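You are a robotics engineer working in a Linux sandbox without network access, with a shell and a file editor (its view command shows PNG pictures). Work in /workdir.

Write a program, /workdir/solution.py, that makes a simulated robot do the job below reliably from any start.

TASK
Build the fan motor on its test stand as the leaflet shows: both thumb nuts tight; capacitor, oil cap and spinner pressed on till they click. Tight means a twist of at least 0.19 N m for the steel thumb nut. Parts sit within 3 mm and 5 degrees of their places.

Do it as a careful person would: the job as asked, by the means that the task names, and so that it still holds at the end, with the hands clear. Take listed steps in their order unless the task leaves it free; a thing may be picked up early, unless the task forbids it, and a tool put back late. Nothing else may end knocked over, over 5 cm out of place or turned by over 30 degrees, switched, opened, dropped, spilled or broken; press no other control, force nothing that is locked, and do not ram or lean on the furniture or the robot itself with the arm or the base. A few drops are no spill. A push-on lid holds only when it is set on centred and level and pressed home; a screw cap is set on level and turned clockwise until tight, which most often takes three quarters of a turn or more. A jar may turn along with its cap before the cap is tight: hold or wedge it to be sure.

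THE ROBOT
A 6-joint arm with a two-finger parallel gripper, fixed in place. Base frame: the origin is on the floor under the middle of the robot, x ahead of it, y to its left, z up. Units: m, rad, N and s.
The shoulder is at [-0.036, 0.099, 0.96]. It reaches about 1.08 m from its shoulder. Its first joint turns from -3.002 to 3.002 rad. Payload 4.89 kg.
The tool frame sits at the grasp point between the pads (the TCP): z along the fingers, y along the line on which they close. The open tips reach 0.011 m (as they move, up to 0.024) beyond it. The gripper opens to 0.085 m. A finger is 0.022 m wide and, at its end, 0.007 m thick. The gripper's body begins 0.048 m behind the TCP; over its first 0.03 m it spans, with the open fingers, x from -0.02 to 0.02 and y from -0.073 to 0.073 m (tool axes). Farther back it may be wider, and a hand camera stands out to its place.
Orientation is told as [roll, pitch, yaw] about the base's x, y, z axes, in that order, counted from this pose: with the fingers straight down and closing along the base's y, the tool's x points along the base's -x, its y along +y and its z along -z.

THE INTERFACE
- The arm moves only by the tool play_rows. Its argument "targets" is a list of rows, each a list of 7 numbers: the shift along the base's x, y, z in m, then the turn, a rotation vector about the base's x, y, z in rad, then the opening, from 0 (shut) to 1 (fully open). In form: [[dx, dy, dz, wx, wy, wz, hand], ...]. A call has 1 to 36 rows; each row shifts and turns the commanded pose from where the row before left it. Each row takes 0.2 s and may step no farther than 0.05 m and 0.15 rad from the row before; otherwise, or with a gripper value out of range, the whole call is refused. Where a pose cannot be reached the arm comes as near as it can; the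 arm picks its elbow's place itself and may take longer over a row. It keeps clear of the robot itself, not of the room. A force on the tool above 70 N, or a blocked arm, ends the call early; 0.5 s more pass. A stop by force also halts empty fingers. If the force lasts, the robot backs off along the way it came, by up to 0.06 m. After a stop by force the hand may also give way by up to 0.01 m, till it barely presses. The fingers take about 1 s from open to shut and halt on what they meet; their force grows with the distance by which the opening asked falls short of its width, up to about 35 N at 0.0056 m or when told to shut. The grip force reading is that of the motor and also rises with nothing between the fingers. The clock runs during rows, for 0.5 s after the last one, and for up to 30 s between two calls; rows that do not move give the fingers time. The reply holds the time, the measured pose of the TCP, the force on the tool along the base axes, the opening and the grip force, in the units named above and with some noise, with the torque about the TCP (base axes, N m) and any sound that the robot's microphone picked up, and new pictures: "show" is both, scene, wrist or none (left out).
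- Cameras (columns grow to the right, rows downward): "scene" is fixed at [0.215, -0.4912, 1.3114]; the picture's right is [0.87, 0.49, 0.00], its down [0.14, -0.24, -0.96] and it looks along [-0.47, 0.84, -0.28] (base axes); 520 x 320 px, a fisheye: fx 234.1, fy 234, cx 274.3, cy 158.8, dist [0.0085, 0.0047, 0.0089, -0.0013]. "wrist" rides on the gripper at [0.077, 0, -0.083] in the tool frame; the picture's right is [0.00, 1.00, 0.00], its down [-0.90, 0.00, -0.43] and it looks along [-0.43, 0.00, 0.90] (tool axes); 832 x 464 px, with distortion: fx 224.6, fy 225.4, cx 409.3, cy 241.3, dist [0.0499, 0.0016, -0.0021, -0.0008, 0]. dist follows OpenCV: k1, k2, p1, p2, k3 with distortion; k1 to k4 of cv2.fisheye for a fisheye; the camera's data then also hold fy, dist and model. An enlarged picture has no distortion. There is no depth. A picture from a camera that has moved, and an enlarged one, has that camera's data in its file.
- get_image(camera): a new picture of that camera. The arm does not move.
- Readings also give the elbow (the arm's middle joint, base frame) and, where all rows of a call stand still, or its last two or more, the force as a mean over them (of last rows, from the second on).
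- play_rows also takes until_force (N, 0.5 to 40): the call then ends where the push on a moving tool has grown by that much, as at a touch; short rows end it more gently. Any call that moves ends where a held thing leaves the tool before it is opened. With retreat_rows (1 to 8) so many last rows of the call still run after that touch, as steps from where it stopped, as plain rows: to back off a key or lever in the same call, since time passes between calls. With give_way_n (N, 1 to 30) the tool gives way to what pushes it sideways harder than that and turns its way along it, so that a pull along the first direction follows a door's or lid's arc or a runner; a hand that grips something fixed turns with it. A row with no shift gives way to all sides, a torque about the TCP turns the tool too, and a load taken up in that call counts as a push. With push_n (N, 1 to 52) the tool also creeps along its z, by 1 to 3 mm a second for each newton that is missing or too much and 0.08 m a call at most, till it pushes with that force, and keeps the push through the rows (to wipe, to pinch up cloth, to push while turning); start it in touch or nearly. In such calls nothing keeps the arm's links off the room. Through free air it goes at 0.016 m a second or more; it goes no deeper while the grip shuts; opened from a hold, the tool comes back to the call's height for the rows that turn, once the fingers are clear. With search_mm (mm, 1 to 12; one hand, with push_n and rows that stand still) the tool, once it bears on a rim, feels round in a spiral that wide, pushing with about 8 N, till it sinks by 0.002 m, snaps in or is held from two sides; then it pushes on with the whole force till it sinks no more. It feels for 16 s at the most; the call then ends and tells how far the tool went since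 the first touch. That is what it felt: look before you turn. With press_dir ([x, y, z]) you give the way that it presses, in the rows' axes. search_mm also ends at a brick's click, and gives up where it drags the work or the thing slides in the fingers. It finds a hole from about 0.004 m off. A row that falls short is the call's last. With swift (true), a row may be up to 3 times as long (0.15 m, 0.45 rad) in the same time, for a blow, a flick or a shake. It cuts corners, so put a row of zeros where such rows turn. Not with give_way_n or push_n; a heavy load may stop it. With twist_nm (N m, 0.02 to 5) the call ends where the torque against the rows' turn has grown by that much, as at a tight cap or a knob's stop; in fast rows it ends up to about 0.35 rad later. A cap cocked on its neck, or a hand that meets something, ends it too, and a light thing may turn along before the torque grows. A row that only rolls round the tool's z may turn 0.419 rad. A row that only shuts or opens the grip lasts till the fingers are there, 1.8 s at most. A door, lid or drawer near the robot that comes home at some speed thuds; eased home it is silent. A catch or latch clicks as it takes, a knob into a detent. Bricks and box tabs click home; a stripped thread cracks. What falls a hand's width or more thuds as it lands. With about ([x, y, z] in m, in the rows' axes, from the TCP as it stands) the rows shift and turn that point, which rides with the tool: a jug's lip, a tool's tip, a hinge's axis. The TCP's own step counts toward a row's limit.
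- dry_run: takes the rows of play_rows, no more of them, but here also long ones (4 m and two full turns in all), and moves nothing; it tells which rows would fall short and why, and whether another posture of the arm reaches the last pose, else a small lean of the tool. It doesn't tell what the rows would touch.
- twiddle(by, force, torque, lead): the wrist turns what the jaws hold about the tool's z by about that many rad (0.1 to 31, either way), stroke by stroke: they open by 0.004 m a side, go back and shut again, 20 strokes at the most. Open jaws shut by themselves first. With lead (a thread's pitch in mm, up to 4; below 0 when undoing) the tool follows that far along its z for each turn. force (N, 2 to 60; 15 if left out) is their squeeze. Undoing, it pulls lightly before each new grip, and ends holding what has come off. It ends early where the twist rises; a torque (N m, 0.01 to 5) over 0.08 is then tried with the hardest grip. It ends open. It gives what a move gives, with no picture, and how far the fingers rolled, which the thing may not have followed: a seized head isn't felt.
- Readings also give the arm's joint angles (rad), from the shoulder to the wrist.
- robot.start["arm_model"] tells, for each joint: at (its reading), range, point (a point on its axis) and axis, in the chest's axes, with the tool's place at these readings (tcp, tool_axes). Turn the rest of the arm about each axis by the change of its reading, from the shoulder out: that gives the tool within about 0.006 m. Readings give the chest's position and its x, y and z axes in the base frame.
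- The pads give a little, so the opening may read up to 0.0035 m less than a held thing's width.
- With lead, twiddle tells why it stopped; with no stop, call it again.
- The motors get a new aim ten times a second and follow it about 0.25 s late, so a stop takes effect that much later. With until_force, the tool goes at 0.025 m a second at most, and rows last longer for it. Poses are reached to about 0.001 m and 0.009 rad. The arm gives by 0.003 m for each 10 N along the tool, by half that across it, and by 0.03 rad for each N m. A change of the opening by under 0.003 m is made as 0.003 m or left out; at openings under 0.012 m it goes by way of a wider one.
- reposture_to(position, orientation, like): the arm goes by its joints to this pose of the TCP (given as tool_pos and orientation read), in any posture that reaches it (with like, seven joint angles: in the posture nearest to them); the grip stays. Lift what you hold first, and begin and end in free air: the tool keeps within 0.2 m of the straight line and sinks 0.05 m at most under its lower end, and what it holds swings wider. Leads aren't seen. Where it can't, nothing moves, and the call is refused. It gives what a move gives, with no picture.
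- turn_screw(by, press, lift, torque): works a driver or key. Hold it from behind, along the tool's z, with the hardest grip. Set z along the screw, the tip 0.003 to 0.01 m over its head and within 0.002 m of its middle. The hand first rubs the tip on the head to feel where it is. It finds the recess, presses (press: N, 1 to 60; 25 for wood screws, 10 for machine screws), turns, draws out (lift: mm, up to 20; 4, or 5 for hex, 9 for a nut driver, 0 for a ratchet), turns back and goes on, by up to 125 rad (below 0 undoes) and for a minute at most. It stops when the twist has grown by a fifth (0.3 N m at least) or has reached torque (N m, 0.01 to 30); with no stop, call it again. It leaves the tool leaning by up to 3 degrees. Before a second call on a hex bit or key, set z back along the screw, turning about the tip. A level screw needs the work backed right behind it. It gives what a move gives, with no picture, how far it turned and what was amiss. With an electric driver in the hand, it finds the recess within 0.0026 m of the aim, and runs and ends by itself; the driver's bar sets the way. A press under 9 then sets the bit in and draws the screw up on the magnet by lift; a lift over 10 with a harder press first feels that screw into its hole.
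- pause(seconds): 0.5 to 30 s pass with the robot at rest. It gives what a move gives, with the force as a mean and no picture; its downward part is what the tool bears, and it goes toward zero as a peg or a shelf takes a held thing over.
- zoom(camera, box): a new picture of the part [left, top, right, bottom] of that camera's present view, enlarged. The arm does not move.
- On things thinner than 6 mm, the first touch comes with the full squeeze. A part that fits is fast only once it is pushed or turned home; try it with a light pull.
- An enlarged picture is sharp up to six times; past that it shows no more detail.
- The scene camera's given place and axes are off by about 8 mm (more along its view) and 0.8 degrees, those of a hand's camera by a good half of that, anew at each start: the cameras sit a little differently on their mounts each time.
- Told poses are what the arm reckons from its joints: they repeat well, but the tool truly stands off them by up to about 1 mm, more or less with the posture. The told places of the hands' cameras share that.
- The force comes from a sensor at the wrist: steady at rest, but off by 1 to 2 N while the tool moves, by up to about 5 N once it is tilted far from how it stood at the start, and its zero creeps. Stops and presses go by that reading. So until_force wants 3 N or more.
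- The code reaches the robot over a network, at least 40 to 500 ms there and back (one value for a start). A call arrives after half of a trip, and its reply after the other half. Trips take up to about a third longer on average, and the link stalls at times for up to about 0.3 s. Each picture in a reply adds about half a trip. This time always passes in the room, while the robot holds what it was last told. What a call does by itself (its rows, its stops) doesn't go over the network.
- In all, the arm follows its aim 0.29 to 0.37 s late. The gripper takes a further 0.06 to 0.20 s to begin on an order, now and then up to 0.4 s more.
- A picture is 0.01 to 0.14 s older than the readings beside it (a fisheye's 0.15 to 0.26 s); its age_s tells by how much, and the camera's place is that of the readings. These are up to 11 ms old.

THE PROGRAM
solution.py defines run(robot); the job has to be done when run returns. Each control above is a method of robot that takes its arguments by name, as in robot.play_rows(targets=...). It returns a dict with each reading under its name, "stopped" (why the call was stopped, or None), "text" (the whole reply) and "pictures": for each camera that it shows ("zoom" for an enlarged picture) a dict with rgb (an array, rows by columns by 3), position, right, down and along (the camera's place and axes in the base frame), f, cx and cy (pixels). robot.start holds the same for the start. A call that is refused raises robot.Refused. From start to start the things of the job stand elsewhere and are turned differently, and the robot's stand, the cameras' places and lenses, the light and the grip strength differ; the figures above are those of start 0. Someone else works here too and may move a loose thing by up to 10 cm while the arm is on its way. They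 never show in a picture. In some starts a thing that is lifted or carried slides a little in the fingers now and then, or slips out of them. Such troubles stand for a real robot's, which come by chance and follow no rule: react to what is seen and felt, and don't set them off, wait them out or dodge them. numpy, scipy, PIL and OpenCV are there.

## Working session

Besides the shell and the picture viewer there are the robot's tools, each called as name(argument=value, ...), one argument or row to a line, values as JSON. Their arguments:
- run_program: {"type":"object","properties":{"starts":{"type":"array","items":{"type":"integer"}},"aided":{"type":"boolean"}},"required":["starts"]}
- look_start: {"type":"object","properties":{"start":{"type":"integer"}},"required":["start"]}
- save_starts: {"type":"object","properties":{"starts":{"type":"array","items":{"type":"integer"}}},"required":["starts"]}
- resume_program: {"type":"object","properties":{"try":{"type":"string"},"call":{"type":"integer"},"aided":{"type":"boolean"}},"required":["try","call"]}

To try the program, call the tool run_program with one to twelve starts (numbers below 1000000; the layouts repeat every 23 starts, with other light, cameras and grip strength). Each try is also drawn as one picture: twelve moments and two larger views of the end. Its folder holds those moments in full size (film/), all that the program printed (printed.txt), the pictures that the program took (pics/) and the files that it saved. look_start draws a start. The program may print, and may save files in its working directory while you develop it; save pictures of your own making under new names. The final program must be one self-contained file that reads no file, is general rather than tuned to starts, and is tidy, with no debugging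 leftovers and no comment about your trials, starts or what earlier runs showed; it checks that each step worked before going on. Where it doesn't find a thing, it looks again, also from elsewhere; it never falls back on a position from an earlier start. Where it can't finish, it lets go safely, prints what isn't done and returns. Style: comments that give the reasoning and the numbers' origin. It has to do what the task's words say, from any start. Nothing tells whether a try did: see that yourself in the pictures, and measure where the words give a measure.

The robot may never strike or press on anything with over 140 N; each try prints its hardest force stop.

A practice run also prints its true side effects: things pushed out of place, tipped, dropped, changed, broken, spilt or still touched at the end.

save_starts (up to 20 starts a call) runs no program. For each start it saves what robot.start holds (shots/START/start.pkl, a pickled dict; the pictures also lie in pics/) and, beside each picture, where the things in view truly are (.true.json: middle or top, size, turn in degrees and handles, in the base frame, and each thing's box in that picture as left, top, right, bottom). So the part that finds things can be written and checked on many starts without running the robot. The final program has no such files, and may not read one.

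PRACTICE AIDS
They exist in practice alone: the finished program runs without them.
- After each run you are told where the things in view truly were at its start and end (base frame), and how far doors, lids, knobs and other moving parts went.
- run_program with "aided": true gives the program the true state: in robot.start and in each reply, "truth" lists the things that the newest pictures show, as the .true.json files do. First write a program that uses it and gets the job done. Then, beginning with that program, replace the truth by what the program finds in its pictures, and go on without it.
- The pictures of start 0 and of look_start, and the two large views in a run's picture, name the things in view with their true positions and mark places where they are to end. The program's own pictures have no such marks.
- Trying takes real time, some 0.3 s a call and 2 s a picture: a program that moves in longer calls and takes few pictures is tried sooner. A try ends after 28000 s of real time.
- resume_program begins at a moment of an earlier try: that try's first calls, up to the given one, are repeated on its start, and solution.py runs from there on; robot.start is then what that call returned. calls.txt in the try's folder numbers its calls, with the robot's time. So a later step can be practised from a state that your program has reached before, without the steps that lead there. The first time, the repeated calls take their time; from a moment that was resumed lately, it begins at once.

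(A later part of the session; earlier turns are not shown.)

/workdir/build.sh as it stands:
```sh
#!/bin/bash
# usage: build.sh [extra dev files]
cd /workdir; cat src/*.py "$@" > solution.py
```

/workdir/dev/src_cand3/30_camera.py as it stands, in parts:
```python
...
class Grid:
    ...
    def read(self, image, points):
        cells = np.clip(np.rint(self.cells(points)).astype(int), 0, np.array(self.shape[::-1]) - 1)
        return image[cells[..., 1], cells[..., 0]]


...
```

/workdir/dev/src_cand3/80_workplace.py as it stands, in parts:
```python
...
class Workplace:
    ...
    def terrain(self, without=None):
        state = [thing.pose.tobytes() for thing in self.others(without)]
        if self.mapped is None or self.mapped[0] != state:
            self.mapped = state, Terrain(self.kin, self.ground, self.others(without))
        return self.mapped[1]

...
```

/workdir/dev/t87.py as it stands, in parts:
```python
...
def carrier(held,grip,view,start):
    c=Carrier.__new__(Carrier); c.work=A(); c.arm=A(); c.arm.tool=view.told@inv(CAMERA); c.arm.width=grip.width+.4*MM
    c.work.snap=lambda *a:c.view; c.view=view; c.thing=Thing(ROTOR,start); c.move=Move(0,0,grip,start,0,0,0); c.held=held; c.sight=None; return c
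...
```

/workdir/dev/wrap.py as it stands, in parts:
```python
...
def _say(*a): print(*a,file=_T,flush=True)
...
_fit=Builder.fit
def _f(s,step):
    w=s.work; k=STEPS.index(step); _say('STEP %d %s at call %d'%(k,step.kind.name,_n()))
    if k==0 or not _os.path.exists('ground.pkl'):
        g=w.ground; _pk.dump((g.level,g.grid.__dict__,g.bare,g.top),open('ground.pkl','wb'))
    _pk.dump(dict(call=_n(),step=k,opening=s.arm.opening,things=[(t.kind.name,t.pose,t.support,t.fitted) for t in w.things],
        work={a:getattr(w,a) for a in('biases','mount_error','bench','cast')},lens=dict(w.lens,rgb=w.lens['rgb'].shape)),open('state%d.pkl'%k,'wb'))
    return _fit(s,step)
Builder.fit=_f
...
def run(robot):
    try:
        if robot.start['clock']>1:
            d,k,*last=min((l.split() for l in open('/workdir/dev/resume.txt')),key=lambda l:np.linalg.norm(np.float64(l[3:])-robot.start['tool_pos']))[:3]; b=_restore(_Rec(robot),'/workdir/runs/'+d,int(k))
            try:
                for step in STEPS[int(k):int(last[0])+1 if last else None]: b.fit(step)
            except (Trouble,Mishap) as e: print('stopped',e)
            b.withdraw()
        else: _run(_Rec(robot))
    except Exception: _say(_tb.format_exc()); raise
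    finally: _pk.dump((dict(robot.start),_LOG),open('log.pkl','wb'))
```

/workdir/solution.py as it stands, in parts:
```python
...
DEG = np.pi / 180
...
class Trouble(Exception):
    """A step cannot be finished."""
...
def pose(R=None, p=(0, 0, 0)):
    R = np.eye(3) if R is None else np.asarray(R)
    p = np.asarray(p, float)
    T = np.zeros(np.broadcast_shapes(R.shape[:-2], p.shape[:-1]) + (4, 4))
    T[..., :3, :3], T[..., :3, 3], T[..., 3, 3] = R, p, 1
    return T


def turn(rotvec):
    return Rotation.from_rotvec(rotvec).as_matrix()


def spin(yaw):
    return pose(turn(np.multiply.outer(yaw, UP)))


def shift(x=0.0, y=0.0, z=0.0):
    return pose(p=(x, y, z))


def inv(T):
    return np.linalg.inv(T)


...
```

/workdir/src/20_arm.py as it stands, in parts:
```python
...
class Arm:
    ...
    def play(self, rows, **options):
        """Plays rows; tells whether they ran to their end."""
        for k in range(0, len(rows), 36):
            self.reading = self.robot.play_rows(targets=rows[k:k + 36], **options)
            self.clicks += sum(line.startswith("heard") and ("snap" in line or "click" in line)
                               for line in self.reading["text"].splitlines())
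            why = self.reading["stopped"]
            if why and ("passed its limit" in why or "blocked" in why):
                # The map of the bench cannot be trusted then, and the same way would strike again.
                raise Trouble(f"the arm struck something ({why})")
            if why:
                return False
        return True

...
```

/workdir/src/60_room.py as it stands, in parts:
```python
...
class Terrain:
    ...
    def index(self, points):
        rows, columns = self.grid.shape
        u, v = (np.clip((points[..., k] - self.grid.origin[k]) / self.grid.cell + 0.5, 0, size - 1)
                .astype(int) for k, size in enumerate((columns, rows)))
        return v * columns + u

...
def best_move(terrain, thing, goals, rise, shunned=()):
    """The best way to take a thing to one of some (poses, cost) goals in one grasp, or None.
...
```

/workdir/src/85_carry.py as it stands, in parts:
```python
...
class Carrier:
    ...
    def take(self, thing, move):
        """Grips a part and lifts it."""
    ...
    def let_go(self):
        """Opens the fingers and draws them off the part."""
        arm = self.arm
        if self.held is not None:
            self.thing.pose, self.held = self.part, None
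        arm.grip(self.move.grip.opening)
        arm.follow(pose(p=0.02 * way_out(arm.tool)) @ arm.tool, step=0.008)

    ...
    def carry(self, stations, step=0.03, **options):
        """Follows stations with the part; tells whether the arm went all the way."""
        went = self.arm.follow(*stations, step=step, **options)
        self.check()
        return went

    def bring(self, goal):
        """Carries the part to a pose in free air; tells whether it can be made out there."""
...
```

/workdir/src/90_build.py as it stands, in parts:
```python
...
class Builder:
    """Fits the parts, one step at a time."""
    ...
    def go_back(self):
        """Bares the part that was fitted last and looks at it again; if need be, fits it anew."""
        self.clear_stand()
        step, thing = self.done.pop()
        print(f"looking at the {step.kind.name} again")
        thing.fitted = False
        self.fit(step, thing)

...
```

```bash
cd /workdir; grep -B4 -A4 -E "blocked|passed its limit" runs/046_start2111/trace.txt | cut -c1-220
sed -i "s/^def _f(s,step):/def _f(s,step,thing):/; s/return _fit(s,step)$/return _fit(s,step,thing)/; s/: b.fit(step)$/: b.fit(step,b.choose(step))/" dev/wrap.py
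cat > dev/sab.py <<'E'


# ---- dev: upset the bearing before the felt ring
STEPS_ALL=STEPS
_fit2=Builder.fit; _once=[]
def _f2(s,step,thing):
    k=STEPS.index(step)
    if k==0:
        thing.fitted=False; s.done.append((step,thing)); return
    if k==6: raise Trouble('end of test')
    if k==5 and not _once:
        _once.append(1); st,b=s.done[-1]; home=b.pose.copy(); w=s.work; b.fitted=False
        ang=[50,80,35,90][int(abs(s.arm.reading['clock'])*10)%4]
        goals=np.array([home@spin(a*DEG)@shift(y=0.002,z=0.0165)@pose(turn([0,ang*DEG,0]))@shift(z=-0.007) for a in range(0,360,15)])
        m=best_move(w.terrain(b),b,[(goals,0)],0.02)
        _say('SABOTAGE',ang,m is not None)
        if m:
            try:
                s.carrier.take(b,m); s.carrier.bring(shift(z=0.01)@m.goal); s.carrier.carry([m.goal@inv(s.carrier.held)],0.002,until_force=4); s.carrier.let_go()
            except Mishap as e: _say('sab',e)
        b.pose=home; b.fitted=True
    return _fit2(s,step,thing)
Builder.fit=_f2
E
./build.sh dev/wrap.py dev/sab.py; python3 -c "import ast;ast.parse(open('solution.py').read())"
```

```text
    #906 t1933 push_=4.9 [ 1.67 -0.35 98.63] F [-1.4 -0.2  5. ] Tz0.01 w33.1 
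    #907 t1935 push_=4.9 [ 0.51  0.9  96.22] F [-0.9  0.   0.9] Tz0.00 w33.1 
    #908 t1937 until=3.5 [ 0.78  1.14 92.02] F [-0.8  0.   0.2] Tz0.01 w33.1 
    #909 t1940 until=12 [ 0.61  0.15 88.92] F [-1.8 -4.7  9.9] Tz0.01 w33.1 
    #910 t1942 until=30 [-1.66  0.09 88.91] F [-1.4 -1.9  0.5] Tz0.01 w33.1 stopped in row 8: the force on the tool passed its limit at 70 N (the 
  #912 insert  cpu1
  #919 fit_stand v2 s0.66 [-1.15  0.37  0.  ] tilt0.0 yaw-0.0 cpu0
  #919 fit_rotor tip [ -0.52   0.17 150.07] s0.54 | true d[-0.3  1.2 -0.1] tilt 1 (est 1) cpu0
  #919 seat oil cap 1.5 s0.80 [-0.6   0.08 91.84] tilt0.3 yaw165.0 | true d[-0.4  0.6 -0.4] tilt 0 (est 0) cpu1
```

```bash
cd /workdir; python3 - <<'E'
def sub(f,a,b):
    s=open(f).read(); assert s.count(a)==1,(f,a,s.count(a)); open(f,'w').write(s.replace(a,b))
sub('src/20_arm.py','''            if why and ("passed its limit" in why or "blocked" in why):
                # The map of the bench cannot be trusted then, and the same way would strike again.
''','''            if why and not options and ("passed its limit" in why or "blocked" in why):
                # No touch was expected, so the map cannot be trusted and a second try might strike again.
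''')
E
./build.sh dev/wrap.py dev/sab.py; awk 'length>120' src/*.py; grep -A12 "seat oil cap 1.5" runs/046_start2111/trace.txt | cut -c1-200
```

```text
  #919 seat oil cap 1.5 s0.80 [-0.6   0.08 91.84] tilt0.3 yaw165.0 | true d[-0.4  0.6 -0.4] tilt 0 (est 0) cpu1
    #923 t1967 until=3.5 [ -0.75   0.25 108.39] F [-0.2  0.3  3.7] Tz0.00 w11.5 
    #924 t1970 until=12 [ -0.83   0.07 107.29] F [-1.6 -1.4 12.9] Tz-0.01 w11.5 heard: snap 
  #925 press  cpu0
  #932 fit_stand v2 s0.65 [ 0.18 -0.24 -0.  ] tilt0.0 yaw0.0 cpu0
  #932 fit_rotor tip [ -0.77   0.09 148.95] s0.48 | true d[-0.2  1.3  1. ] tilt 0 (est 1) cpu0
  #932 seat oil cap 0.0 s0.79 [-0.75  0.03 90.3 ] tilt0.2 yaw165.0 | true d[-1.1  0.7  0.2] tilt 0 (est 0) cpu0
  #932 fit DONE oil cap t1982 mem329 cpu4
STEP 15 fan blade at call 932
  #938 confirm fan blade True s0.73 [748.77 361.5  769.13] tilt0.0 yaw33.8 | true d[ 0.2  1.5 -0.1] tilt 0 (est 0) cpu1
  #945 see_hold True still- s0.65/0.65 moved [ 0.07 -0.01  0.3 ] [ 0.42 -0.18  0.33] | true d[0.2 1.4 0.3] tilt 0 (est 0) cpu0
  #946 take c1.7 w30.0/28.8 ff37 phi0 pick0 place0 goal [  0.    0.  111.2] tilt0.0 yaw90.0 last look s0.68 cpu0
  #949 see_hold True still0.18 s0.64/0.64 moved [-0.25  0.06  5.97] [-0.33 -0.06 -0.24] | true d[-0.4  1.   0. ] tilt 1 (est 1) cpu0
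```

run_program(
  starts=[1065,1060,1061,1066],
  aided=true,
)

```text
start 1065: the program ran to its end; ended at 1138 s after 561 calls; force stops 0; side effects: none; picture: runs/054_start1065/film.png
truly, at the start (base frame, m): motor test stand middle [0.451, 0.684, 0.812], turned 13.0 degrees; rubber mount middle [0.389, 0.931, 0.776], turned -139.0 degrees; red rear bracket middle [0.307, 0.789, 0.788], turned -45.0 degrees; sleeve bearing middle [0.257, 0.738, 0.776], turned 141.0 degrees; felt ring middle [0.201, 0.895, 0.778], turned -45.0 degrees; sleeve bearing middle [0.283, 0.721, 0.776], turned -45.0 degrees; felt ring middle [0.244, 0.852, 0.778], turned -45.0 degrees; wound stator middle [0.374, 0.838, 0.785], turned 161.0 degrees; cage rotor middle [0.666, 0.673, 0.829], turned -11.0 degrees; yellow spacer middle [0.619, 0.57, 0.774], turned 39.0 degrees; silver front bracket middle [0.28, 0.976, 0.782], turned -88.0 degrees; teal fan blade middle [0.817, 0.475, 0.781], turned -73.0 degrees; steel thumb nut middle [0.522, 0.571, 0.773], turned 45.0 degrees; steel thumb nut middle [0.684, 0.361, 0.778], turned -46.0 degrees; black oil cap middle [0.563, 0.45, 0.777], turned 120.0 degrees; cream spinner middle [0.617, 0.328, 0.774], turned 140.0 degrees
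truly, at the end (base frame, m): motor test stand middle [0.451, 0.684, 0.812], turned 13.0 degrees; rubber mount middle [0.417, 0.676, 0.781], turned -159.0 degrees; red rear bracket middle [0.452, 0.685, 0.8], turned 13.0 degrees; sleeve bearing middle [0.452, 0.685, 0.801], turned 121.0 degrees; felt ring middle [0.452, 0.685, 0.803], turned -63.0 degrees; sleeve bearing middle [0.283, 0.721, 0.776], turned -45.0 degrees; felt ring middle [0.774, 0.271, 0.763], turned 150.0 degrees; wound stator middle [0.374, 0.838, 0.785], turned 161.0 degrees; cage rotor middle [0.666, 0.673, 0.829], turned -11.0 degrees; yellow spacer middle [0.619, 0.57, 0.774], turned 39.0 degrees; silver front bracket middle [0.28, 0.976, 0.782], turned -88.0 degrees; teal fan blade middle [0.817, 0.475, 0.781], turned -73.0 degrees; steel thumb nut middle [0.522, 0.571, 0.773], turned 45.0 degrees; steel thumb nut middle [0.684, 0.361, 0.778], turned -46.0 degrees; black oil cap middle [0.563, 0.45, 0.777], turned 120.0 degrees; cream spinner middle [0.617, 0.328, 0.774], turned 140.0 degrees
capacitor fitted
rubber mount fitted
rubber mount fitted
red bracket: it slipped out of the fingers; trying again
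red bracket fitted
bearing fitted
looking at the bearing again
felt ring fitted
stopped: end of test. Not done: stator, rotor, spacer, silver bracket, thumb nut, thumb nut, bearing, felt ring, oil cap, fan blade, spinner

start 1060: the program ran to its end; ended at 608 s after 279 calls; force stops 0; side effects: none; picture: runs/054_start1060/film.png
truly, at the start (base frame, m): motor test stand middle [0.615, 0.516, 0.812], turned -138.0 degrees; rubber mount middle [0.412, 0.751, 0.776], turned -71.0 degrees; rubber mount middle [0.361, 0.675, 0.776], turned -135.0 degrees; red rear bracket middle [0.457, 0.537, 0.772], turned 41.0 degrees; sleeve bearing middle [0.363, 0.612, 0.776], turned 165.0 degrees; felt ring middle [0.343, 0.753, 0.778], turned -45.0 degrees; sleeve bearing middle [0.537, 0.626, 0.767], turned -65.0 degrees; felt ring middle [0.385, 0.711, 0.778], turned -45.0 degrees; wound stator middle [0.497, 0.689, 0.785], turned -147.0 degrees; cage rotor middle [0.853, 0.415, 0.788], turned 48.0 degrees; silver front bracket middle [0.473, 0.828, 0.782], turned -40.0 degrees; teal fan blade middle [0.885, 0.361, 0.784], turned -42.0 degrees; steel thumb nut middle [0.681, 0.404, 0.778], turned 37.0 degrees; steel thumb nut middle [0.7, 0.303, 0.778], turned -41.0 degrees; black oil cap middle [0.815, 0.261, 0.777], turned 20.0 degrees; cream spinner middle [0.777, 0.215, 0.779], turned -137.0 degrees
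truly, at the end (base frame, m): motor test stand middle [0.615, 0.516, 0.812], turned -138.0 degrees; rubber mount middle [0.588, 0.492, 0.781], turned -38.0 degrees; red rear bracket middle [0.616, 0.516, 0.8], turned 42.0 degrees; sleeve bearing middle [0.643, 0.477, 0.782], turned 46.0 degrees; felt ring middle [0.616, 0.515, 0.803], turned -74.0 degrees; sleeve bearing middle [0.537, 0.626, 0.767], turned -65.0 degrees; felt ring middle [0.385, 0.711, 0.778], turned -45.0 degrees; wound stator middle [0.497, 0.689, 0.785], turned -147.0 degrees; cage rotor middle [0.853, 0.415, 0.788], turned 48.0 degrees; yellow spacer middle [0.747, 0.616, 0.765], turned 123.0 degrees; silver front bracket middle [0.473, 0.828, 0.782], turned -40.0 degrees; teal fan blade middle [0.885, 0.361, 0.784], turned -42.0 degrees; steel thumb nut middle [0.681, 0.404, 0.778], turned 37.0 degrees; steel thumb nut middle [0.7, 0.303, 0.778], turned -41.0 degrees; black oil cap middle [0.815, 0.261, 0.777], turned 20.0 degrees; cream spinner middle [0.777, 0.215, 0.779], turned -137.0 degrees
capacitor fitted
rubber mount fitted
rubber mount fitted
red bracket fitted
bearing fitted
felt ring fitted
stopped: end of test. Not done: stator, rotor, spacer, silver bracket, thumb nut, thumb nut, bearing, felt ring, oil cap, fan blade, spinner

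start 1061: the program ran to its end; ended at 983 s after 577 calls; force stops 0; side effects: none; picture: runs/054_start1061/film.png
truly, at the start (base frame, m): motor test stand middle [0.48, 0.621, 0.812], turned -53.0 degrees; rubber mount middle [0.172, 0.712, 0.768], turned 135.0 degrees; rubber mount middle [0.411, 0.722, 0.767], turned 177.0 degrees; red rear bracket middle [0.267, 0.736, 0.785], turned 39.0 degrees; sleeve bearing middle [0.345, 0.74, 0.776], turned -112.0 degrees; felt ring middle [0.201, 0.824, 0.778], turned -45.0 degrees; sleeve bearing middle [0.466, 0.779, 0.767], turned 61.0 degrees; felt ring middle [0.244, 0.781, 0.778], turned -45.0 degrees; wound stator middle [0.396, 0.822, 0.785], turned 70.0 degrees; cage rotor middle [0.531, 0.736, 0.82], turned -132.0 degrees; yellow spacer middle [0.626, 0.52, 0.774], turned 18.0 degrees; silver front bracket middle [0.248, 0.872, 0.782], turned -35.0 degrees; teal fan blade middle [0.773, 0.381, 0.783], turned 39.0 degrees; steel thumb nut middle [0.555, 0.496, 0.778], turned 104.0 degrees; steel thumb nut middle [0.634, 0.348, 0.778], turned 159.0 degrees; black oil cap middle [0.587, 0.319, 0.777], turned -8.0 degrees
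truly, at the end (base frame, m): motor test stand middle [0.48, 0.621, 0.812], turned -53.0 degrees; rubber mount middle [0.501, 0.593, 0.781], turned 155.0 degrees; red rear bracket middle [0.48, 0.621, 0.8], turned 127.0 degrees; sleeve bearing middle [0.48, 0.621, 0.801], turned 147.0 degrees; felt ring middle [0.779, 0.199, 0.763], turned 52.0 degrees; sleeve bearing middle [0.466, 0.779, 0.767], turned 61.0 degrees; felt ring middle [0.479, 0.621, 0.803], turned -61.0 degrees; wound stator middle [0.396, 0.822, 0.785], turned 70.0 degrees; cage rotor middle [0.531, 0.736, 0.82], turned -132.0 degrees; yellow spacer middle [0.626, 0.52, 0.774], turned 18.0 degrees; silver front bracket middle [0.248, 0.872, 0.782], turned -35.0 degrees; teal fan blade middle [0.773, 0.381, 0.783], turned 39.0 degrees; steel thumb nut middle [0.555, 0.496, 0.778], turned 104.0 degrees; steel thumb nut middle [0.634, 0.348, 0.778], turned 159.0 degrees; black oil cap middle [0.587, 0.319, 0.777], turned -8.0 degrees; cream spinner middle [0.628, 0.404, 0.779], turned -111.0 degrees
capacitor fitted
rubber mount fitted
rubber mount fitted
red bracket fitted
bearing fitted
looking at the bearing again
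felt ring fitted
stopped: end of test. Not done: stator, rotor, spacer, silver bracket, thumb nut, thumb nut, bearing, felt ring, oil cap, fan blade, spinner

start 1066: the program ran to its end; ended at 493 s after 253 calls; force stops 0; side effects: none; picture: runs/054_start1066/film.png
truly, at the start (base frame, m): motor test stand middle [0.612, 0.553, 0.812], turned -43.0 degrees; rubber mount middle [0.284, 0.708, 0.776], turned 83.0 degrees; rubber mount middle [0.344, 0.677, 0.776], turned -180.0 degrees; red rear bracket middle [0.461, 0.557, 0.78], turned 129.0 degrees; sleeve bearing middle [0.477, 0.786, 0.776], turned 98.0 degrees; felt ring middle [0.343, 0.753, 0.778], turned -45.0 degrees; sleeve bearing middle [0.529, 0.822, 0.768], turned 136.0 degrees; felt ring middle [0.385, 0.711, 0.778], turned -45.0 degrees; wound stator middle [0.515, 0.689, 0.785], turned -43.0 degrees; cage rotor middle [0.73, 0.433, 0.82], turned 43.0 degrees; yellow spacer middle [0.705, 0.626, 0.765], turned 98.0 degrees; silver front bracket middle [0.42, 0.765, 0.782], turned 132.0 degrees; teal fan blade middle [0.87, 0.285, 0.783], turned 48.0 degrees; steel thumb nut middle [0.561, 0.437, 0.769], turned 29.0 degrees; steel thumb nut middle [0.757, 0.328, 0.778], turned 59.0 degrees; black oil cap middle [0.75, 0.223, 0.777], turned -84.0 degrees
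truly, at the end (base frame, m): motor test stand middle [0.612, 0.553, 0.812], turned -43.0 degrees; rubber mount middle [0.586, 0.578, 0.781], turned 160.0 degrees; red rear bracket middle [0.612, 0.553, 0.8], turned -43.0 degrees; sleeve bearing middle [0.612, 0.553, 0.801], turned 15.0 degrees; felt ring middle [0.612, 0.553, 0.803], turned -130.0 degrees; felt ring middle [0.385, 0.711, 0.778], turned -45.0 degrees; wound stator middle [0.515, 0.689, 0.785], turned -43.0 degrees; cage rotor middle [0.73, 0.433, 0.82], turned 43.0 degrees; yellow spacer middle [0.705, 0.626, 0.765], turned 98.0 degrees; silver front bracket middle [0.42, 0.765, 0.782], turned 132.0 degrees; teal fan blade middle [0.87, 0.285, 0.783], turned 48.0 degrees; steel thumb nut middle [0.561, 0.437, 0.769], turned 29.0 degrees; steel thumb nut middle [0.757, 0.328, 0.778], turned 59.0 degrees; black oil cap middle [0.75, 0.223, 0.777], turned -84.0 degrees; cream spinner middle [0.812, 0.543, 0.77], turned -79.0 degrees; stator board middle [0.431, 0.714, 0.769], turned -45.0 degrees
capacitor fitted
rubber mount fitted
rubber mount fitted
red bracket fitted
bearing fitted
felt ring fitted
stopped: end of test. Not done: stator, rotor, spacer, silver bracket, thumb nut, thumb nut, bearing, felt ring, oil cap, fan blade, spinner
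```

```bash
cd /workdir; for s in 1065 1061 1060 1066; do echo == $s; sed -n '/STEP 5/,$p' runs/054_start$s/trace.txt | grep -v '^    #' | cut -c1-190 | head -70; grep SABOT runs/054_start$s/trace.txt; done
```

```text
== 1065
STEP 5 felt ring at call 233
  #241 confirm felt ring True s0.89 [243.49 852.26 773.96] tilt0.0 yaw27.7 | true d[ 0.5 -0.3  0.5] tilt 0 (est 0) cpu1
  #248 see_hold True still- s0.84/0.84 moved [-0.25  0.1  -0.01] [-0.07  0.   -0.06] | true d[-0.3  0.3  1.5] tilt 0 (est 0) cpu0
  #249 take c3.4 w28.0/25.6 ff9 phi0 pick0 place0 goal [-0. -0. 42.] tilt0.0 yaw-0.0 last look s0.88 cpu0
  #253 see_hold True still0.93 s- moved [0. 0. 0.] [0. 0. 0.] | true d[0.1 0.1 1.6] tilt 0 (est 0) cpu0
  #254 fit_stand v1 s0.67 [-0.1 -0.2 -0. ] tilt0.0 yaw0.2 cpu0
  #287 insert  cpu0
  #294 fit_stand v2 s0.67 [ 0.1  -0.25 -0.01] tilt0.0 yaw0.0 cpu0
  #294 seat felt ring None s0.87 [-1.21 -1.72 48.2 ] tilt18.0 yaw2.2 | true d[ 0.3 -0.2  1.6] tilt 20 (est 18) cpu0
  #300 confirm felt ring True s0.80 [450.75 682.1  807.18] tilt19.5 yaw0.3 | true d[ 0.4 -0.2  1.5] tilt 20 (est 20) cpu2
  #308 see_hold True still- s0.70/0.70 moved [-0.01  0.19  0.1 ] [ 0.54 -0.11  0.32] | true d[0.4 0.  1.6] tilt 20 (est 19) cpu0
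  #309 take c6.1 w28.0/27.2 ff13 phi12 pick8 place12 goal [-0. -0. 42.] tilt0.0 yaw15.0 last look s0.82 cpu0
  #313 see_hold True still0.91 s- moved [0. 0. 0.] [0. 0. 0.] | true d[-0.8 -0.5  0.9] tilt 1 (est 0) cpu0
  #314 fit_stand v1 s0.71 [ 0.09  0.01 -0.  ] tilt0.0 yaw-0.0 cpu0
  #337 insert  cpu0
  #344 fit_stand v2 s0.66 [-0.09 -0.06 -0.01] tilt0.0 yaw0.0 cpu0
  #352 seat felt ring None s0.69 [-3.02  1.91 48.64] tilt10.1 yaw-8.1 | true d[ 0.5 -0.   1. ] tilt 11 (est 10) cpu2
  #358 confirm felt ring True s0.87 [448.25 685.16 807.07] tilt10.9 yaw6.1 | true d[ 0.4 -0.1  1.5] tilt 11 (est 11) cpu1
  #365 see_hold True still- s0.56/0.56 moved [-0.32  0.17 -0.14] [0.17 0.68 0.24] | true d[ 0.1 -0.7  1.3] tilt 10 (est 10) cpu0
  #366 take c4.3 w28.0/26.9 ff12 phi1 pick11 place0 goal [ 0.  0. 42.] tilt0.0 yaw15.0 last look s0.87 cpu0
  #370 see_hold True still0.86 s- moved [0. 0. 0.] [0. 0. 0.] | true d[ 0.1 -0.6  0.9] tilt 1 (est 0) cpu0
  #371 fit_stand v1 s0.71 [-0.21  0.03 -0.  ] tilt0.0 yaw-0.0 cpu0
  #396 insert  cpu0
  #403 fit_stand v2 s0.66 [0.22 0.14 0.  ] tilt0.0 yaw-0.1 cpu0
  #412 seat felt ring None s0.63 [-1.41  1.29 49.53] tilt12.2 yaw-13.3 | true d[-0.5  0.4  1.1] tilt 12 (est 12) cpu2
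  #418 confirm felt ring True s0.88 [449.76 685.09 807.77] tilt12.0 yaw0.7 | true d[-0.2  0.4  1.8] tilt 12 (est 12) cpu1
  #424 confirm felt ring True s0.76 [449.72 685.13 807.92] tilt12.0 yaw2.6 | true d[-0.2  0.3  1.7] tilt 12 (est 12) cpu1
  #432 see_hold True still- s0.65/0.65 moved [-0.18  0.12 -0.18] [-0.27 -0.63 -0.21] | true d[-0.4  0.   1.5] tilt 12 (est 11) cpu0
  #433 take c3.2 w28.0/25.6 ff6 phi11 pick3 place13 goal [ 218.98 -477.05    5.83] tilt25.0 yaw1.6 last look s0.83 cpu0
  #437 see_hold True still0.97 s- moved [0. 0. 0.] [0. 0. 0.] | true d[-0.2 -0.3  1.1] tilt 26 (est 25) cpu0
  #441 set_down [775.06 271.35 764.52] tilt24.9 yaw15.0 cpu0
  #448 confirm felt ring True s0.90 [774.06 270.85 758.73] tilt0.0 yaw-1.0 | true d[-0.1  0.1  0.8] tilt 0 (est 0) cpu1
STEP 4 bearing at call 448
  #454 fit_stand v2 s0.67 [ 0.09  0.06 -0.01] tilt0.0 yaw0.1 cpu0
  #463 seat bearing None s0.67 [ 3.25 -2.14 39.67] tilt50.6 yaw-19.2 | true d[-0.2 -0.4  1. ] tilt 51 (est 51) cpu1
  #470 confirm bearing True s0.87 [455.67 682.95 798.65] tilt50.7 yaw-0.4 | true d[-0.4 -0.4  0.9] tilt 51 (est 51) cpu1
  #478 see_hold True still- s0.82/0.82 moved [0.2  0.23 0.  ] [-0.12  0.58  0.39] | true d[-0.5 -0.2  1. ] tilt 51 (est 50) cpu0
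  #479 take c9.0 w15.6/15.7 ff35 phi47 pick8 place23 goal [ 255.25 -570.9     3.28] tilt25.0 yaw-43.5 last look s0.93 cpu0
  #483 see_hold True still0.97 s- moved [0. 0. 0.] [0. 0. 0.] | true d[-0.2  0.   2.2] tilt 25 (est 25) cpu0
  #487 set_down [833.57 189.2  761.78] tilt24.8 yaw-30.2 cpu0
  #494 confirm bearing True s0.97 [834.43 187.95 758.64] tilt0.0 yaw0.2 | true d[0.6 0.  1.4] tilt 0 (est 0) cpu1
  #501 see_hold True still- s0.81/0.81 moved [-0.18  0.07 -0.13] [-0.16 -0.21  0.  ] | true d[0.3 0.4 1.2] tilt 0 (est 0) cpu0
  #502 take c4.1 w15.6/15.7 ff34 phi0 pick0 place0 goal [-0.   0.  33.2] tilt0.0 yaw15.0 last look s0.90 cpu0
  #506 see_hold True still0.97 s- moved [0. 0. 0.] [0. 0. 0.] | true d[ 0.3 -0.4  1.6] tilt 0 (est 0) cpu0
  #507 fit_stand v1 s0.72 [-0.45 -0.17 -0.  ] tilt0.0 yaw-0.0 cpu0
  #521 insert  cpu0
  #527 fit_stand v2 s0.67 [-0.18  0.01 -0.01] tilt0.0 yaw-0.0 cpu0
  #527 seat bearing 0.2 s0.91 [ 0.75  0.74 33.41] tilt0.5 yaw15.0 | true d[-0.1 -0.1  1.7] tilt 0 (est 1) cpu0
  #527 fit DONE bearing t1074 mem288 cpu8
  #533 confirm felt ring True s0.88 [201.08 894.71 773.78] tilt0.0 yaw1.0 | true d[-0.1  0.3  0.7] tilt 0 (est 0) cpu1
  #540 see_hold True still- s0.69/0.69 moved [-0.47  0.06 -0.24] [-0.84 -0.33 -0.53] | true d[-0.4 -0.1  1.4] tilt 3 (est 1) cpu0
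  #541 take c3.6 w28.0/26.2 ff7 phi6 pick6 place6 goal [ 0. -0. 42.] tilt0.0 yaw15.0 last look s0.90 cpu0
  #545 see_hold True still0.94 s- moved [0. 0. 0.] [0. 0. 0.] | true d[-0.7  0.2  1.9] tilt 2 (est 0) cpu0
  #546 fit_stand v1 s0.74 [-0.19 -0.22 -0.  ] tilt0.0 yaw-0.0 cpu0
  #552 insert  cpu0
  #559 fit_stand v2 s0.66 [-0.07  0.02  0.  ] tilt0.0 yaw-0.0 cpu0
  #559 seat felt ring 0.4 s0.91 [ 0.93  0.96 39.87] tilt0.4 yaw15.0 | true d[-0.2 -0.3  0.7] tilt 0 (est 0) cpu0
  #559 fit DONE felt ring t1132 mem288 cpu29
SABOTAGE 50 True
== 1061
STEP 5 felt ring at call 237
  #245 confirm felt ring True s0.85 [201.2  824.27 775.71] tilt0.0 yaw15.0 | true d[-0.2 -0.3 -1.2] tilt 0 (est 0) cpu1
  #252 see_hold True still- s0.74/0.74 moved [-0.12  0.24 -0.28] [-0.23 -0.31 -0.33] | true d[-0.2 -0.1 -0.5] tilt 1 (est 0) cpu0
  #253 take c3.5 w28.0/25.6 ff5 phi0 pick0 place0 goal [ 0.  0. 42.] tilt0.0 yaw15.0 last look s0.89 cpu0
  #257 see_hold True still0.94 s- moved [0. 0. 0.] [0. 0. 0.] | true d[-0.5 -0.6 -1. ] tilt 1 (est 0) cpu0
  #258 fit_stand v1 s0.75 [ 0.73  0.22 -0.  ] tilt0.0 yaw-0.0 cpu0
  #295 insert  cpu0
  #301 fit_stand v2 s0.66 [ 0.04 -0.06  0.  ] tilt0.0 yaw0.0 cpu0
  #310 seat felt ring 8.2 s0.83 [-3.35  0.04 47.73] tilt1.6 yaw54.8 | true d[-0.4 -0.2 -0.7] tilt 2 (est 2) cpu2
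  #310 press  cpu0
  #315 fit_stand v2 s0.68 [0.17 0.04 0.  ] tilt0.0 yaw-0.0 cpu0
  #324 seat felt ring None s0.71 [-3.66 -0.05 47.47] tilt1.7 yaw52.7 | true d[-0.3 -0.2 -0.5] tilt 2 (est 2) cpu2
  #331 confirm felt ring True s0.77 [477.32 624.26 807.93] tilt1.9 yaw4.1 | true d[-0.3 -0.4 -0.4] tilt 2 (est 2) cpu1
  #339 see_hold True still- s0.60/0.60 moved [-0.34  0.11 -0.2 ] [0.09 0.44 0.35] | true d[-0.9  0.2 -0.7] tilt 1 (est 2) cpu0
  #340 take c5.2 w28.0/25.6 ff5 phi0 pick2 place0 goal [ 0. -0. 42.] tilt0.0 yaw165.0 last look s0.88 cpu0
  #344 see_hold True still0.92 s- moved [0. 0. 0.] [0. 0. 0.] | true d[ 0.6 -0.8 -0.8] tilt 1 (est 0) cpu0
  #345 fit_stand v1 s0.82 [ 0.07 -0.08 -0.  ] tilt0.0 yaw-0.0 cpu0
  #361 insert  cpu0
  #368 fit_stand v2 s0.64 [-0.19  0.08  0.01] tilt0.0 yaw-0.0 cpu0
  #377 seat felt ring None s0.62 [-2.34  0.74 48.2 ] tilt7.2 yaw65.8 | true d[ 0.2 -0.4 -0.2] tilt 7 (est 7) cpu2
  #384 confirm felt ring True s0.85 [478.29 623.7  808.62] tilt7.0 yaw14.2 | true d[ 0.5 -0.3 -0.1] tilt 7 (est 7) cpu1
  #392 see_hold True still- s0.69/0.69 moved [0.16 0.31 0.05] [-0.06 -0.    0.51] | true d[-1.   0.1 -0.1] tilt 8 (est 7) cpu0
  #393 take c5.5 w28.0/26.0 ff6 phi0 pick7 place0 goal [-0.  0. 42.] tilt0.0 yaw165.0 last look s0.86 cpu0
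  #397 see_hold True still0.91 s- moved [0. 0. 0.] [0. 0. 0.] | true d[ 0.9 -0.5  0. ] tilt 1 (est 0) cpu0
  #398 fit_stand v1 s0.82 [ 0.08 -0.14 -0.  ] tilt0.0 yaw-0.0 cpu0
  #423 insert  cpu0
  #430 fit_stand v2 s0.68 [0.2  0.09 0.  ] tilt0.0 yaw-0.0 cpu0
  #440 seat felt ring None s0.69 [-0.58 -0.51 48.86] tilt23.3 yaw56.2 | true d[-0.4 -0.2 -0.6] tilt 23 (est 23) cpu2
  #447 confirm felt ring True s0.84 [478.78 621.36 809.16] tilt23.0 yaw5.0 | true d[-0.3 -0.1 -0.4] tilt 23 (est 23) cpu1
  #452 confirm felt ring True s0.81 [478.82 621.39 808.99] tilt22.9 yaw4.9 | true d[-0.3 -0.1 -0.2] tilt 23 (est 23) cpu1
  #459 see_hold True still- s0.62/0.62 moved [-0.09  0.24 -0.11] [-0.01 -0.5   0.09] | true d[ 0.9 -0.4 -0.4] tilt 23 (est 24) cpu0
  #460 take c4.4 w28.0/26.0 ff6 phi18 pick6 place7 goal [517.23 -17.49   5.82] tilt25.0 yaw52.7 last look s0.81 cpu0
  #464 see_hold True still0.93 s- moved [0. 0. 0.] [0. 0. 0.] | true d[-0.2 -0.1 -0.4] tilt 24 (est 25) cpu0
  #468 set_down [779.76 198.9  764.46] tilt25.4 yaw-0.3 cpu0
  #475 confirm felt ring True s0.91 [779.57 199.03 760.61] tilt0.0 yaw3.1 | true d[-0.6 -0.  -1.1] tilt 0 (est 0) cpu1
STEP 4 bearing at call 475
  #481 fit_stand v2 s0.70 [-0.12 -0.03 -0.01] tilt0.0 yaw0.0 cpu0
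  #490 seat bearing None s0.73 [ 2.96  0.12 38.09] tilt37.0 yaw56.1 | true d[ 0.1 -0.5 -0.2] tilt 37 (est 37) cpu1
  #497 confirm bearing True s0.85 [481.71 619.08 798.47] tilt36.9 yaw3.0 | true d[-0.1 -0.4 -0.1] tilt 37 (est 37) cpu1
  #505 see_hold True still- s0.53/0.53 moved [-0.14  0.   -0.18] [ 0.1   1.21 -0.01] | true d[ 0.4  0.1 -0.1] tilt 40 (est 38) cpu0
  #506 take c9.6 w15.6/15.6 ff35 phi1 pick37 place0 goal [ 0.   0.  33.2] tilt0.0 yaw180.0 last look s0.89 cpu0
  #510 see_hold True still0.83 s- moved [0. 0. 0.] [0. 0. 0.] | true d[ 0.8 -0.2 -0.2] tilt 6 (est 0) cpu0
  #511 fit_stand v1 s0.81 [-0.07 -0.46 -0.  ] tilt0.0 yaw0.0 cpu0
  #523 insert  cpu0
  #530 fit_stand v2 s0.66 [ 0.3  -0.13 -0.01] tilt0.0 yaw0.0 cpu0
  #530 seat bearing 0.1 s0.93 [ 0.82  0.17 33.33] tilt0.2 yaw-180.0 | true d[-0.3 -0.6  0.2] tilt 0 (est 0) cpu0
  #530 fit DONE bearing t909 mem291 cpu6
  #536 confirm felt ring True s0.87 [243.39 781.74 775.67] tilt0.0 yaw5.9 | true d[ 0.6 -0.7 -1.2] tilt 0 (est 0) cpu1
  #543 see_hold True still- s0.51/0.51 moved [-0.57  0.51 -0.3 ] [ 0.58 -0.28  0.53] | true d[ 0.6 -0.2  0.5] tilt 7 (est 1) cpu0
  #544 take c3.6 w28.0/26.4 ff7 phi1 pick0 place0 goal [-0.  0. 42.] tilt0.0 yaw165.0 last look s0.90 cpu0
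  #548 see_hold True still0.95 s- moved [0. 0. 0.] [0. 0. 0.] | true d[ 1.  -0.7  0.5] tilt 6 (est 0) cpu0
  #549 fit_stand v1 s0.81 [-0.11  0.   -0.  ] tilt0.0 yaw-0.1 cpu0
  #568 insert  cpu0
  #575 fit_stand v2 s0.67 [-0.12  0.14 -0.01] tilt0.0 yaw-0.0 cpu0
  #575 seat felt ring 0.0 s0.92 [-0.46 -0.11 39.5 ] tilt0.9 yaw165.0 | true d[-0.3 -0.6 -0.5] tilt 0 (est 1) cpu0
  #575 fit DONE felt ring t978 mem292 cpu31
SABOTAGE 35 True
== 1060
STEP 5 felt ring at call 243
  #251 confirm felt ring True s0.87 [342.78 753.16 775.23] tilt0.0 yaw10.7 | true d[ 0.2 -0.2 -0.7] tilt 0 (est 0) cpu1
  #258 see_hold True still- s0.83/0.83 moved [-0.05  0.04  0.01] [-0.47 -0.1  -0.2 ] | true d[ 0.1 -0.1  0.3] tilt 2 (est 0) cpu0
  #259 take c3.6 w28.0/26.5 ff4 phi0 pick0 place0 goal [ 0.  0. 42.] tilt0.0 yaw165.0 last look s0.88 cpu0
  #263 see_hold True still0.97 s- moved [0. 0. 0.] [0. 0. 0.] | true d[ 0.   0.  -0.6] tilt 1 (est 0) cpu0
  #264 fit_stand v1 s0.74 [ 0.18  0.17 -0.  ] tilt0.0 yaw0.0 cpu0
  #270 insert  cpu0
  #277 fit_stand v2 s0.65 [ 0.03  0.23 -0.01] tilt0.0 yaw-0.0 cpu0
  #277 seat felt ring 0.1 s0.93 [-0.12  0.65 39.61] tilt0.6 yaw165.0 | true d[ 0.3 -0.3 -0.3] tilt 0 (est 1) cpu0
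  #277 fit DONE felt ring t602 mem267 cpu3
SABOTAGE 80 True
== 1066
STEP 5 felt ring at call 214
  #222 confirm felt ring True s0.80 [343.9  753.12 776.39] tilt0.0 yaw-10.2 | true d[-0.9 -0.1 -1.9] tilt 0 (est 0) cpu1
  #229 see_hold True still- s0.73/0.73 moved [-0.42  0.36 -0.22] [ 0.66 -0.26  0.69] | true d[-1.1 -0.6 -1.1] tilt 4 (est 1) cpu0
  #230 take c3.4 w28.0/26.0 ff6 phi1 pick0 place0 goal [ 0.  0. 42.] tilt0.0 yaw15.0 last look s0.89 cpu0
  #234 see_hold True still0.98 s- moved [0. 0. 0.] [0. 0. 0.] | true d[-1.1  0.2 -1.2] tilt 3 (est 0) cpu0
  #235 fit_stand v1 s0.69 [ 0.25  0.37 -0.  ] tilt0.0 yaw0.1 cpu0
  #244 insert  cpu0
  #251 fit_stand v2 s0.61 [-0.23  0.14 -0.  ] tilt0.0 yaw-0.0 cpu0
  #251 seat felt ring 0.2 s0.86 [ 0.21 -0.82 39.69] tilt0.5 yaw15.0 | true d[-0.6  0.6 -1.6] tilt 0 (est 0) cpu0
  #251 fit DONE felt ring t488 mem266 cpu3
SABOTAGE 50 True
```

```bash
cd /workdir; ./build.sh; cp solution.py dev/final_candidate_5.py; awk 'length>120' solution.py; python3 -m pyflakes solution.py 2>/dev/null; diff dev/final_candidate_4.py solution.py
```

```text
156c156,158
<         return inside.all(-1) & (left > spare) & (np.sin(joints[..., 4]) > 0.4)
---
>         # With the fifth joint within 0.5 rad of its ends, open fingers come close to the forearm,
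>         # and the robot swerves to keep clear of itself. This leaves 0.1 rad to spare.
>         return inside.all(-1) & (left > spare) & (np.sin(joints[..., 4]) > np.sin(0.6))
233c235,239
<             if self.reading["stopped"]:
---
>             why = self.reading["stopped"]
>             if why and not options and ("passed its limit" in why or "blocked" in why):
>                 # No touch was expected, so the map cannot be trusted and a second try might strike again.
>                 raise Trouble(f"the arm struck something ({why})")
>             if why:
2037a2044,2045
>         self.done = []     # the steps so far, each with its part
>         self.offers = 0    # how often the present part has been put to its place
2107a2116
>         self.offers += 1
2314c2323,2331
<     def fit(self, step):
---
>     def go_back(self):
>         """Bares the part that was fitted last and looks at it again; if need be, fits it anew."""
>         self.clear_stand()
>         step, thing = self.done.pop()
>         print(f"looking at the {step.kind.name} again")
>         thing.fitted = False
>         self.fit(step, thing)
> 
>     def fit(self, step, thing):
2317,2318c2334,2337
<         thing, shunned, clicks = self.choose(step), [], self.arm.clicks
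<         for _ in range(16):
---
>         shunned, clicks, self.offers = [], self.arm.clicks, 0
>         # A part that will not sit may have upset the one under it, unless either is fastened.
>         on_loose = self.done and not (step.turns or self.done[-1][0].turns or self.done[-1][0].clicks)
>         for _ in range(18):
2323a2343
>                     self.done.append((step, thing))
2326c2346,2350
<                 self.convey(thing, step, shunned)
---
>                 if on_loose and self.offers >= 3:
>                     self.go_back()
>                     thing, self.offers = self.choose(step), 0
>                 else:
>                     self.convey(thing, step, shunned)
2342c2366
<     builder, done = Builder(robot), 0
---
>     builder = Builder(robot)
2349,2350c2373
<             builder.fit(step)
<             done += 1
---
>             builder.fit(step, builder.choose(step))
2353c2376
<         print(f"stopped: {trouble}. Not done: " + ", ".join(step.kind.name for step in STEPS[done:]))
---
>         print(f"stopped: {trouble}. Not done: " + ", ".join(step.kind.name for step in STEPS[len(builder.done):]))
2357c2380,2381
<             builder.withdraw()
---
>             with suppress(Trouble):
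>                 builder.withdraw()
```

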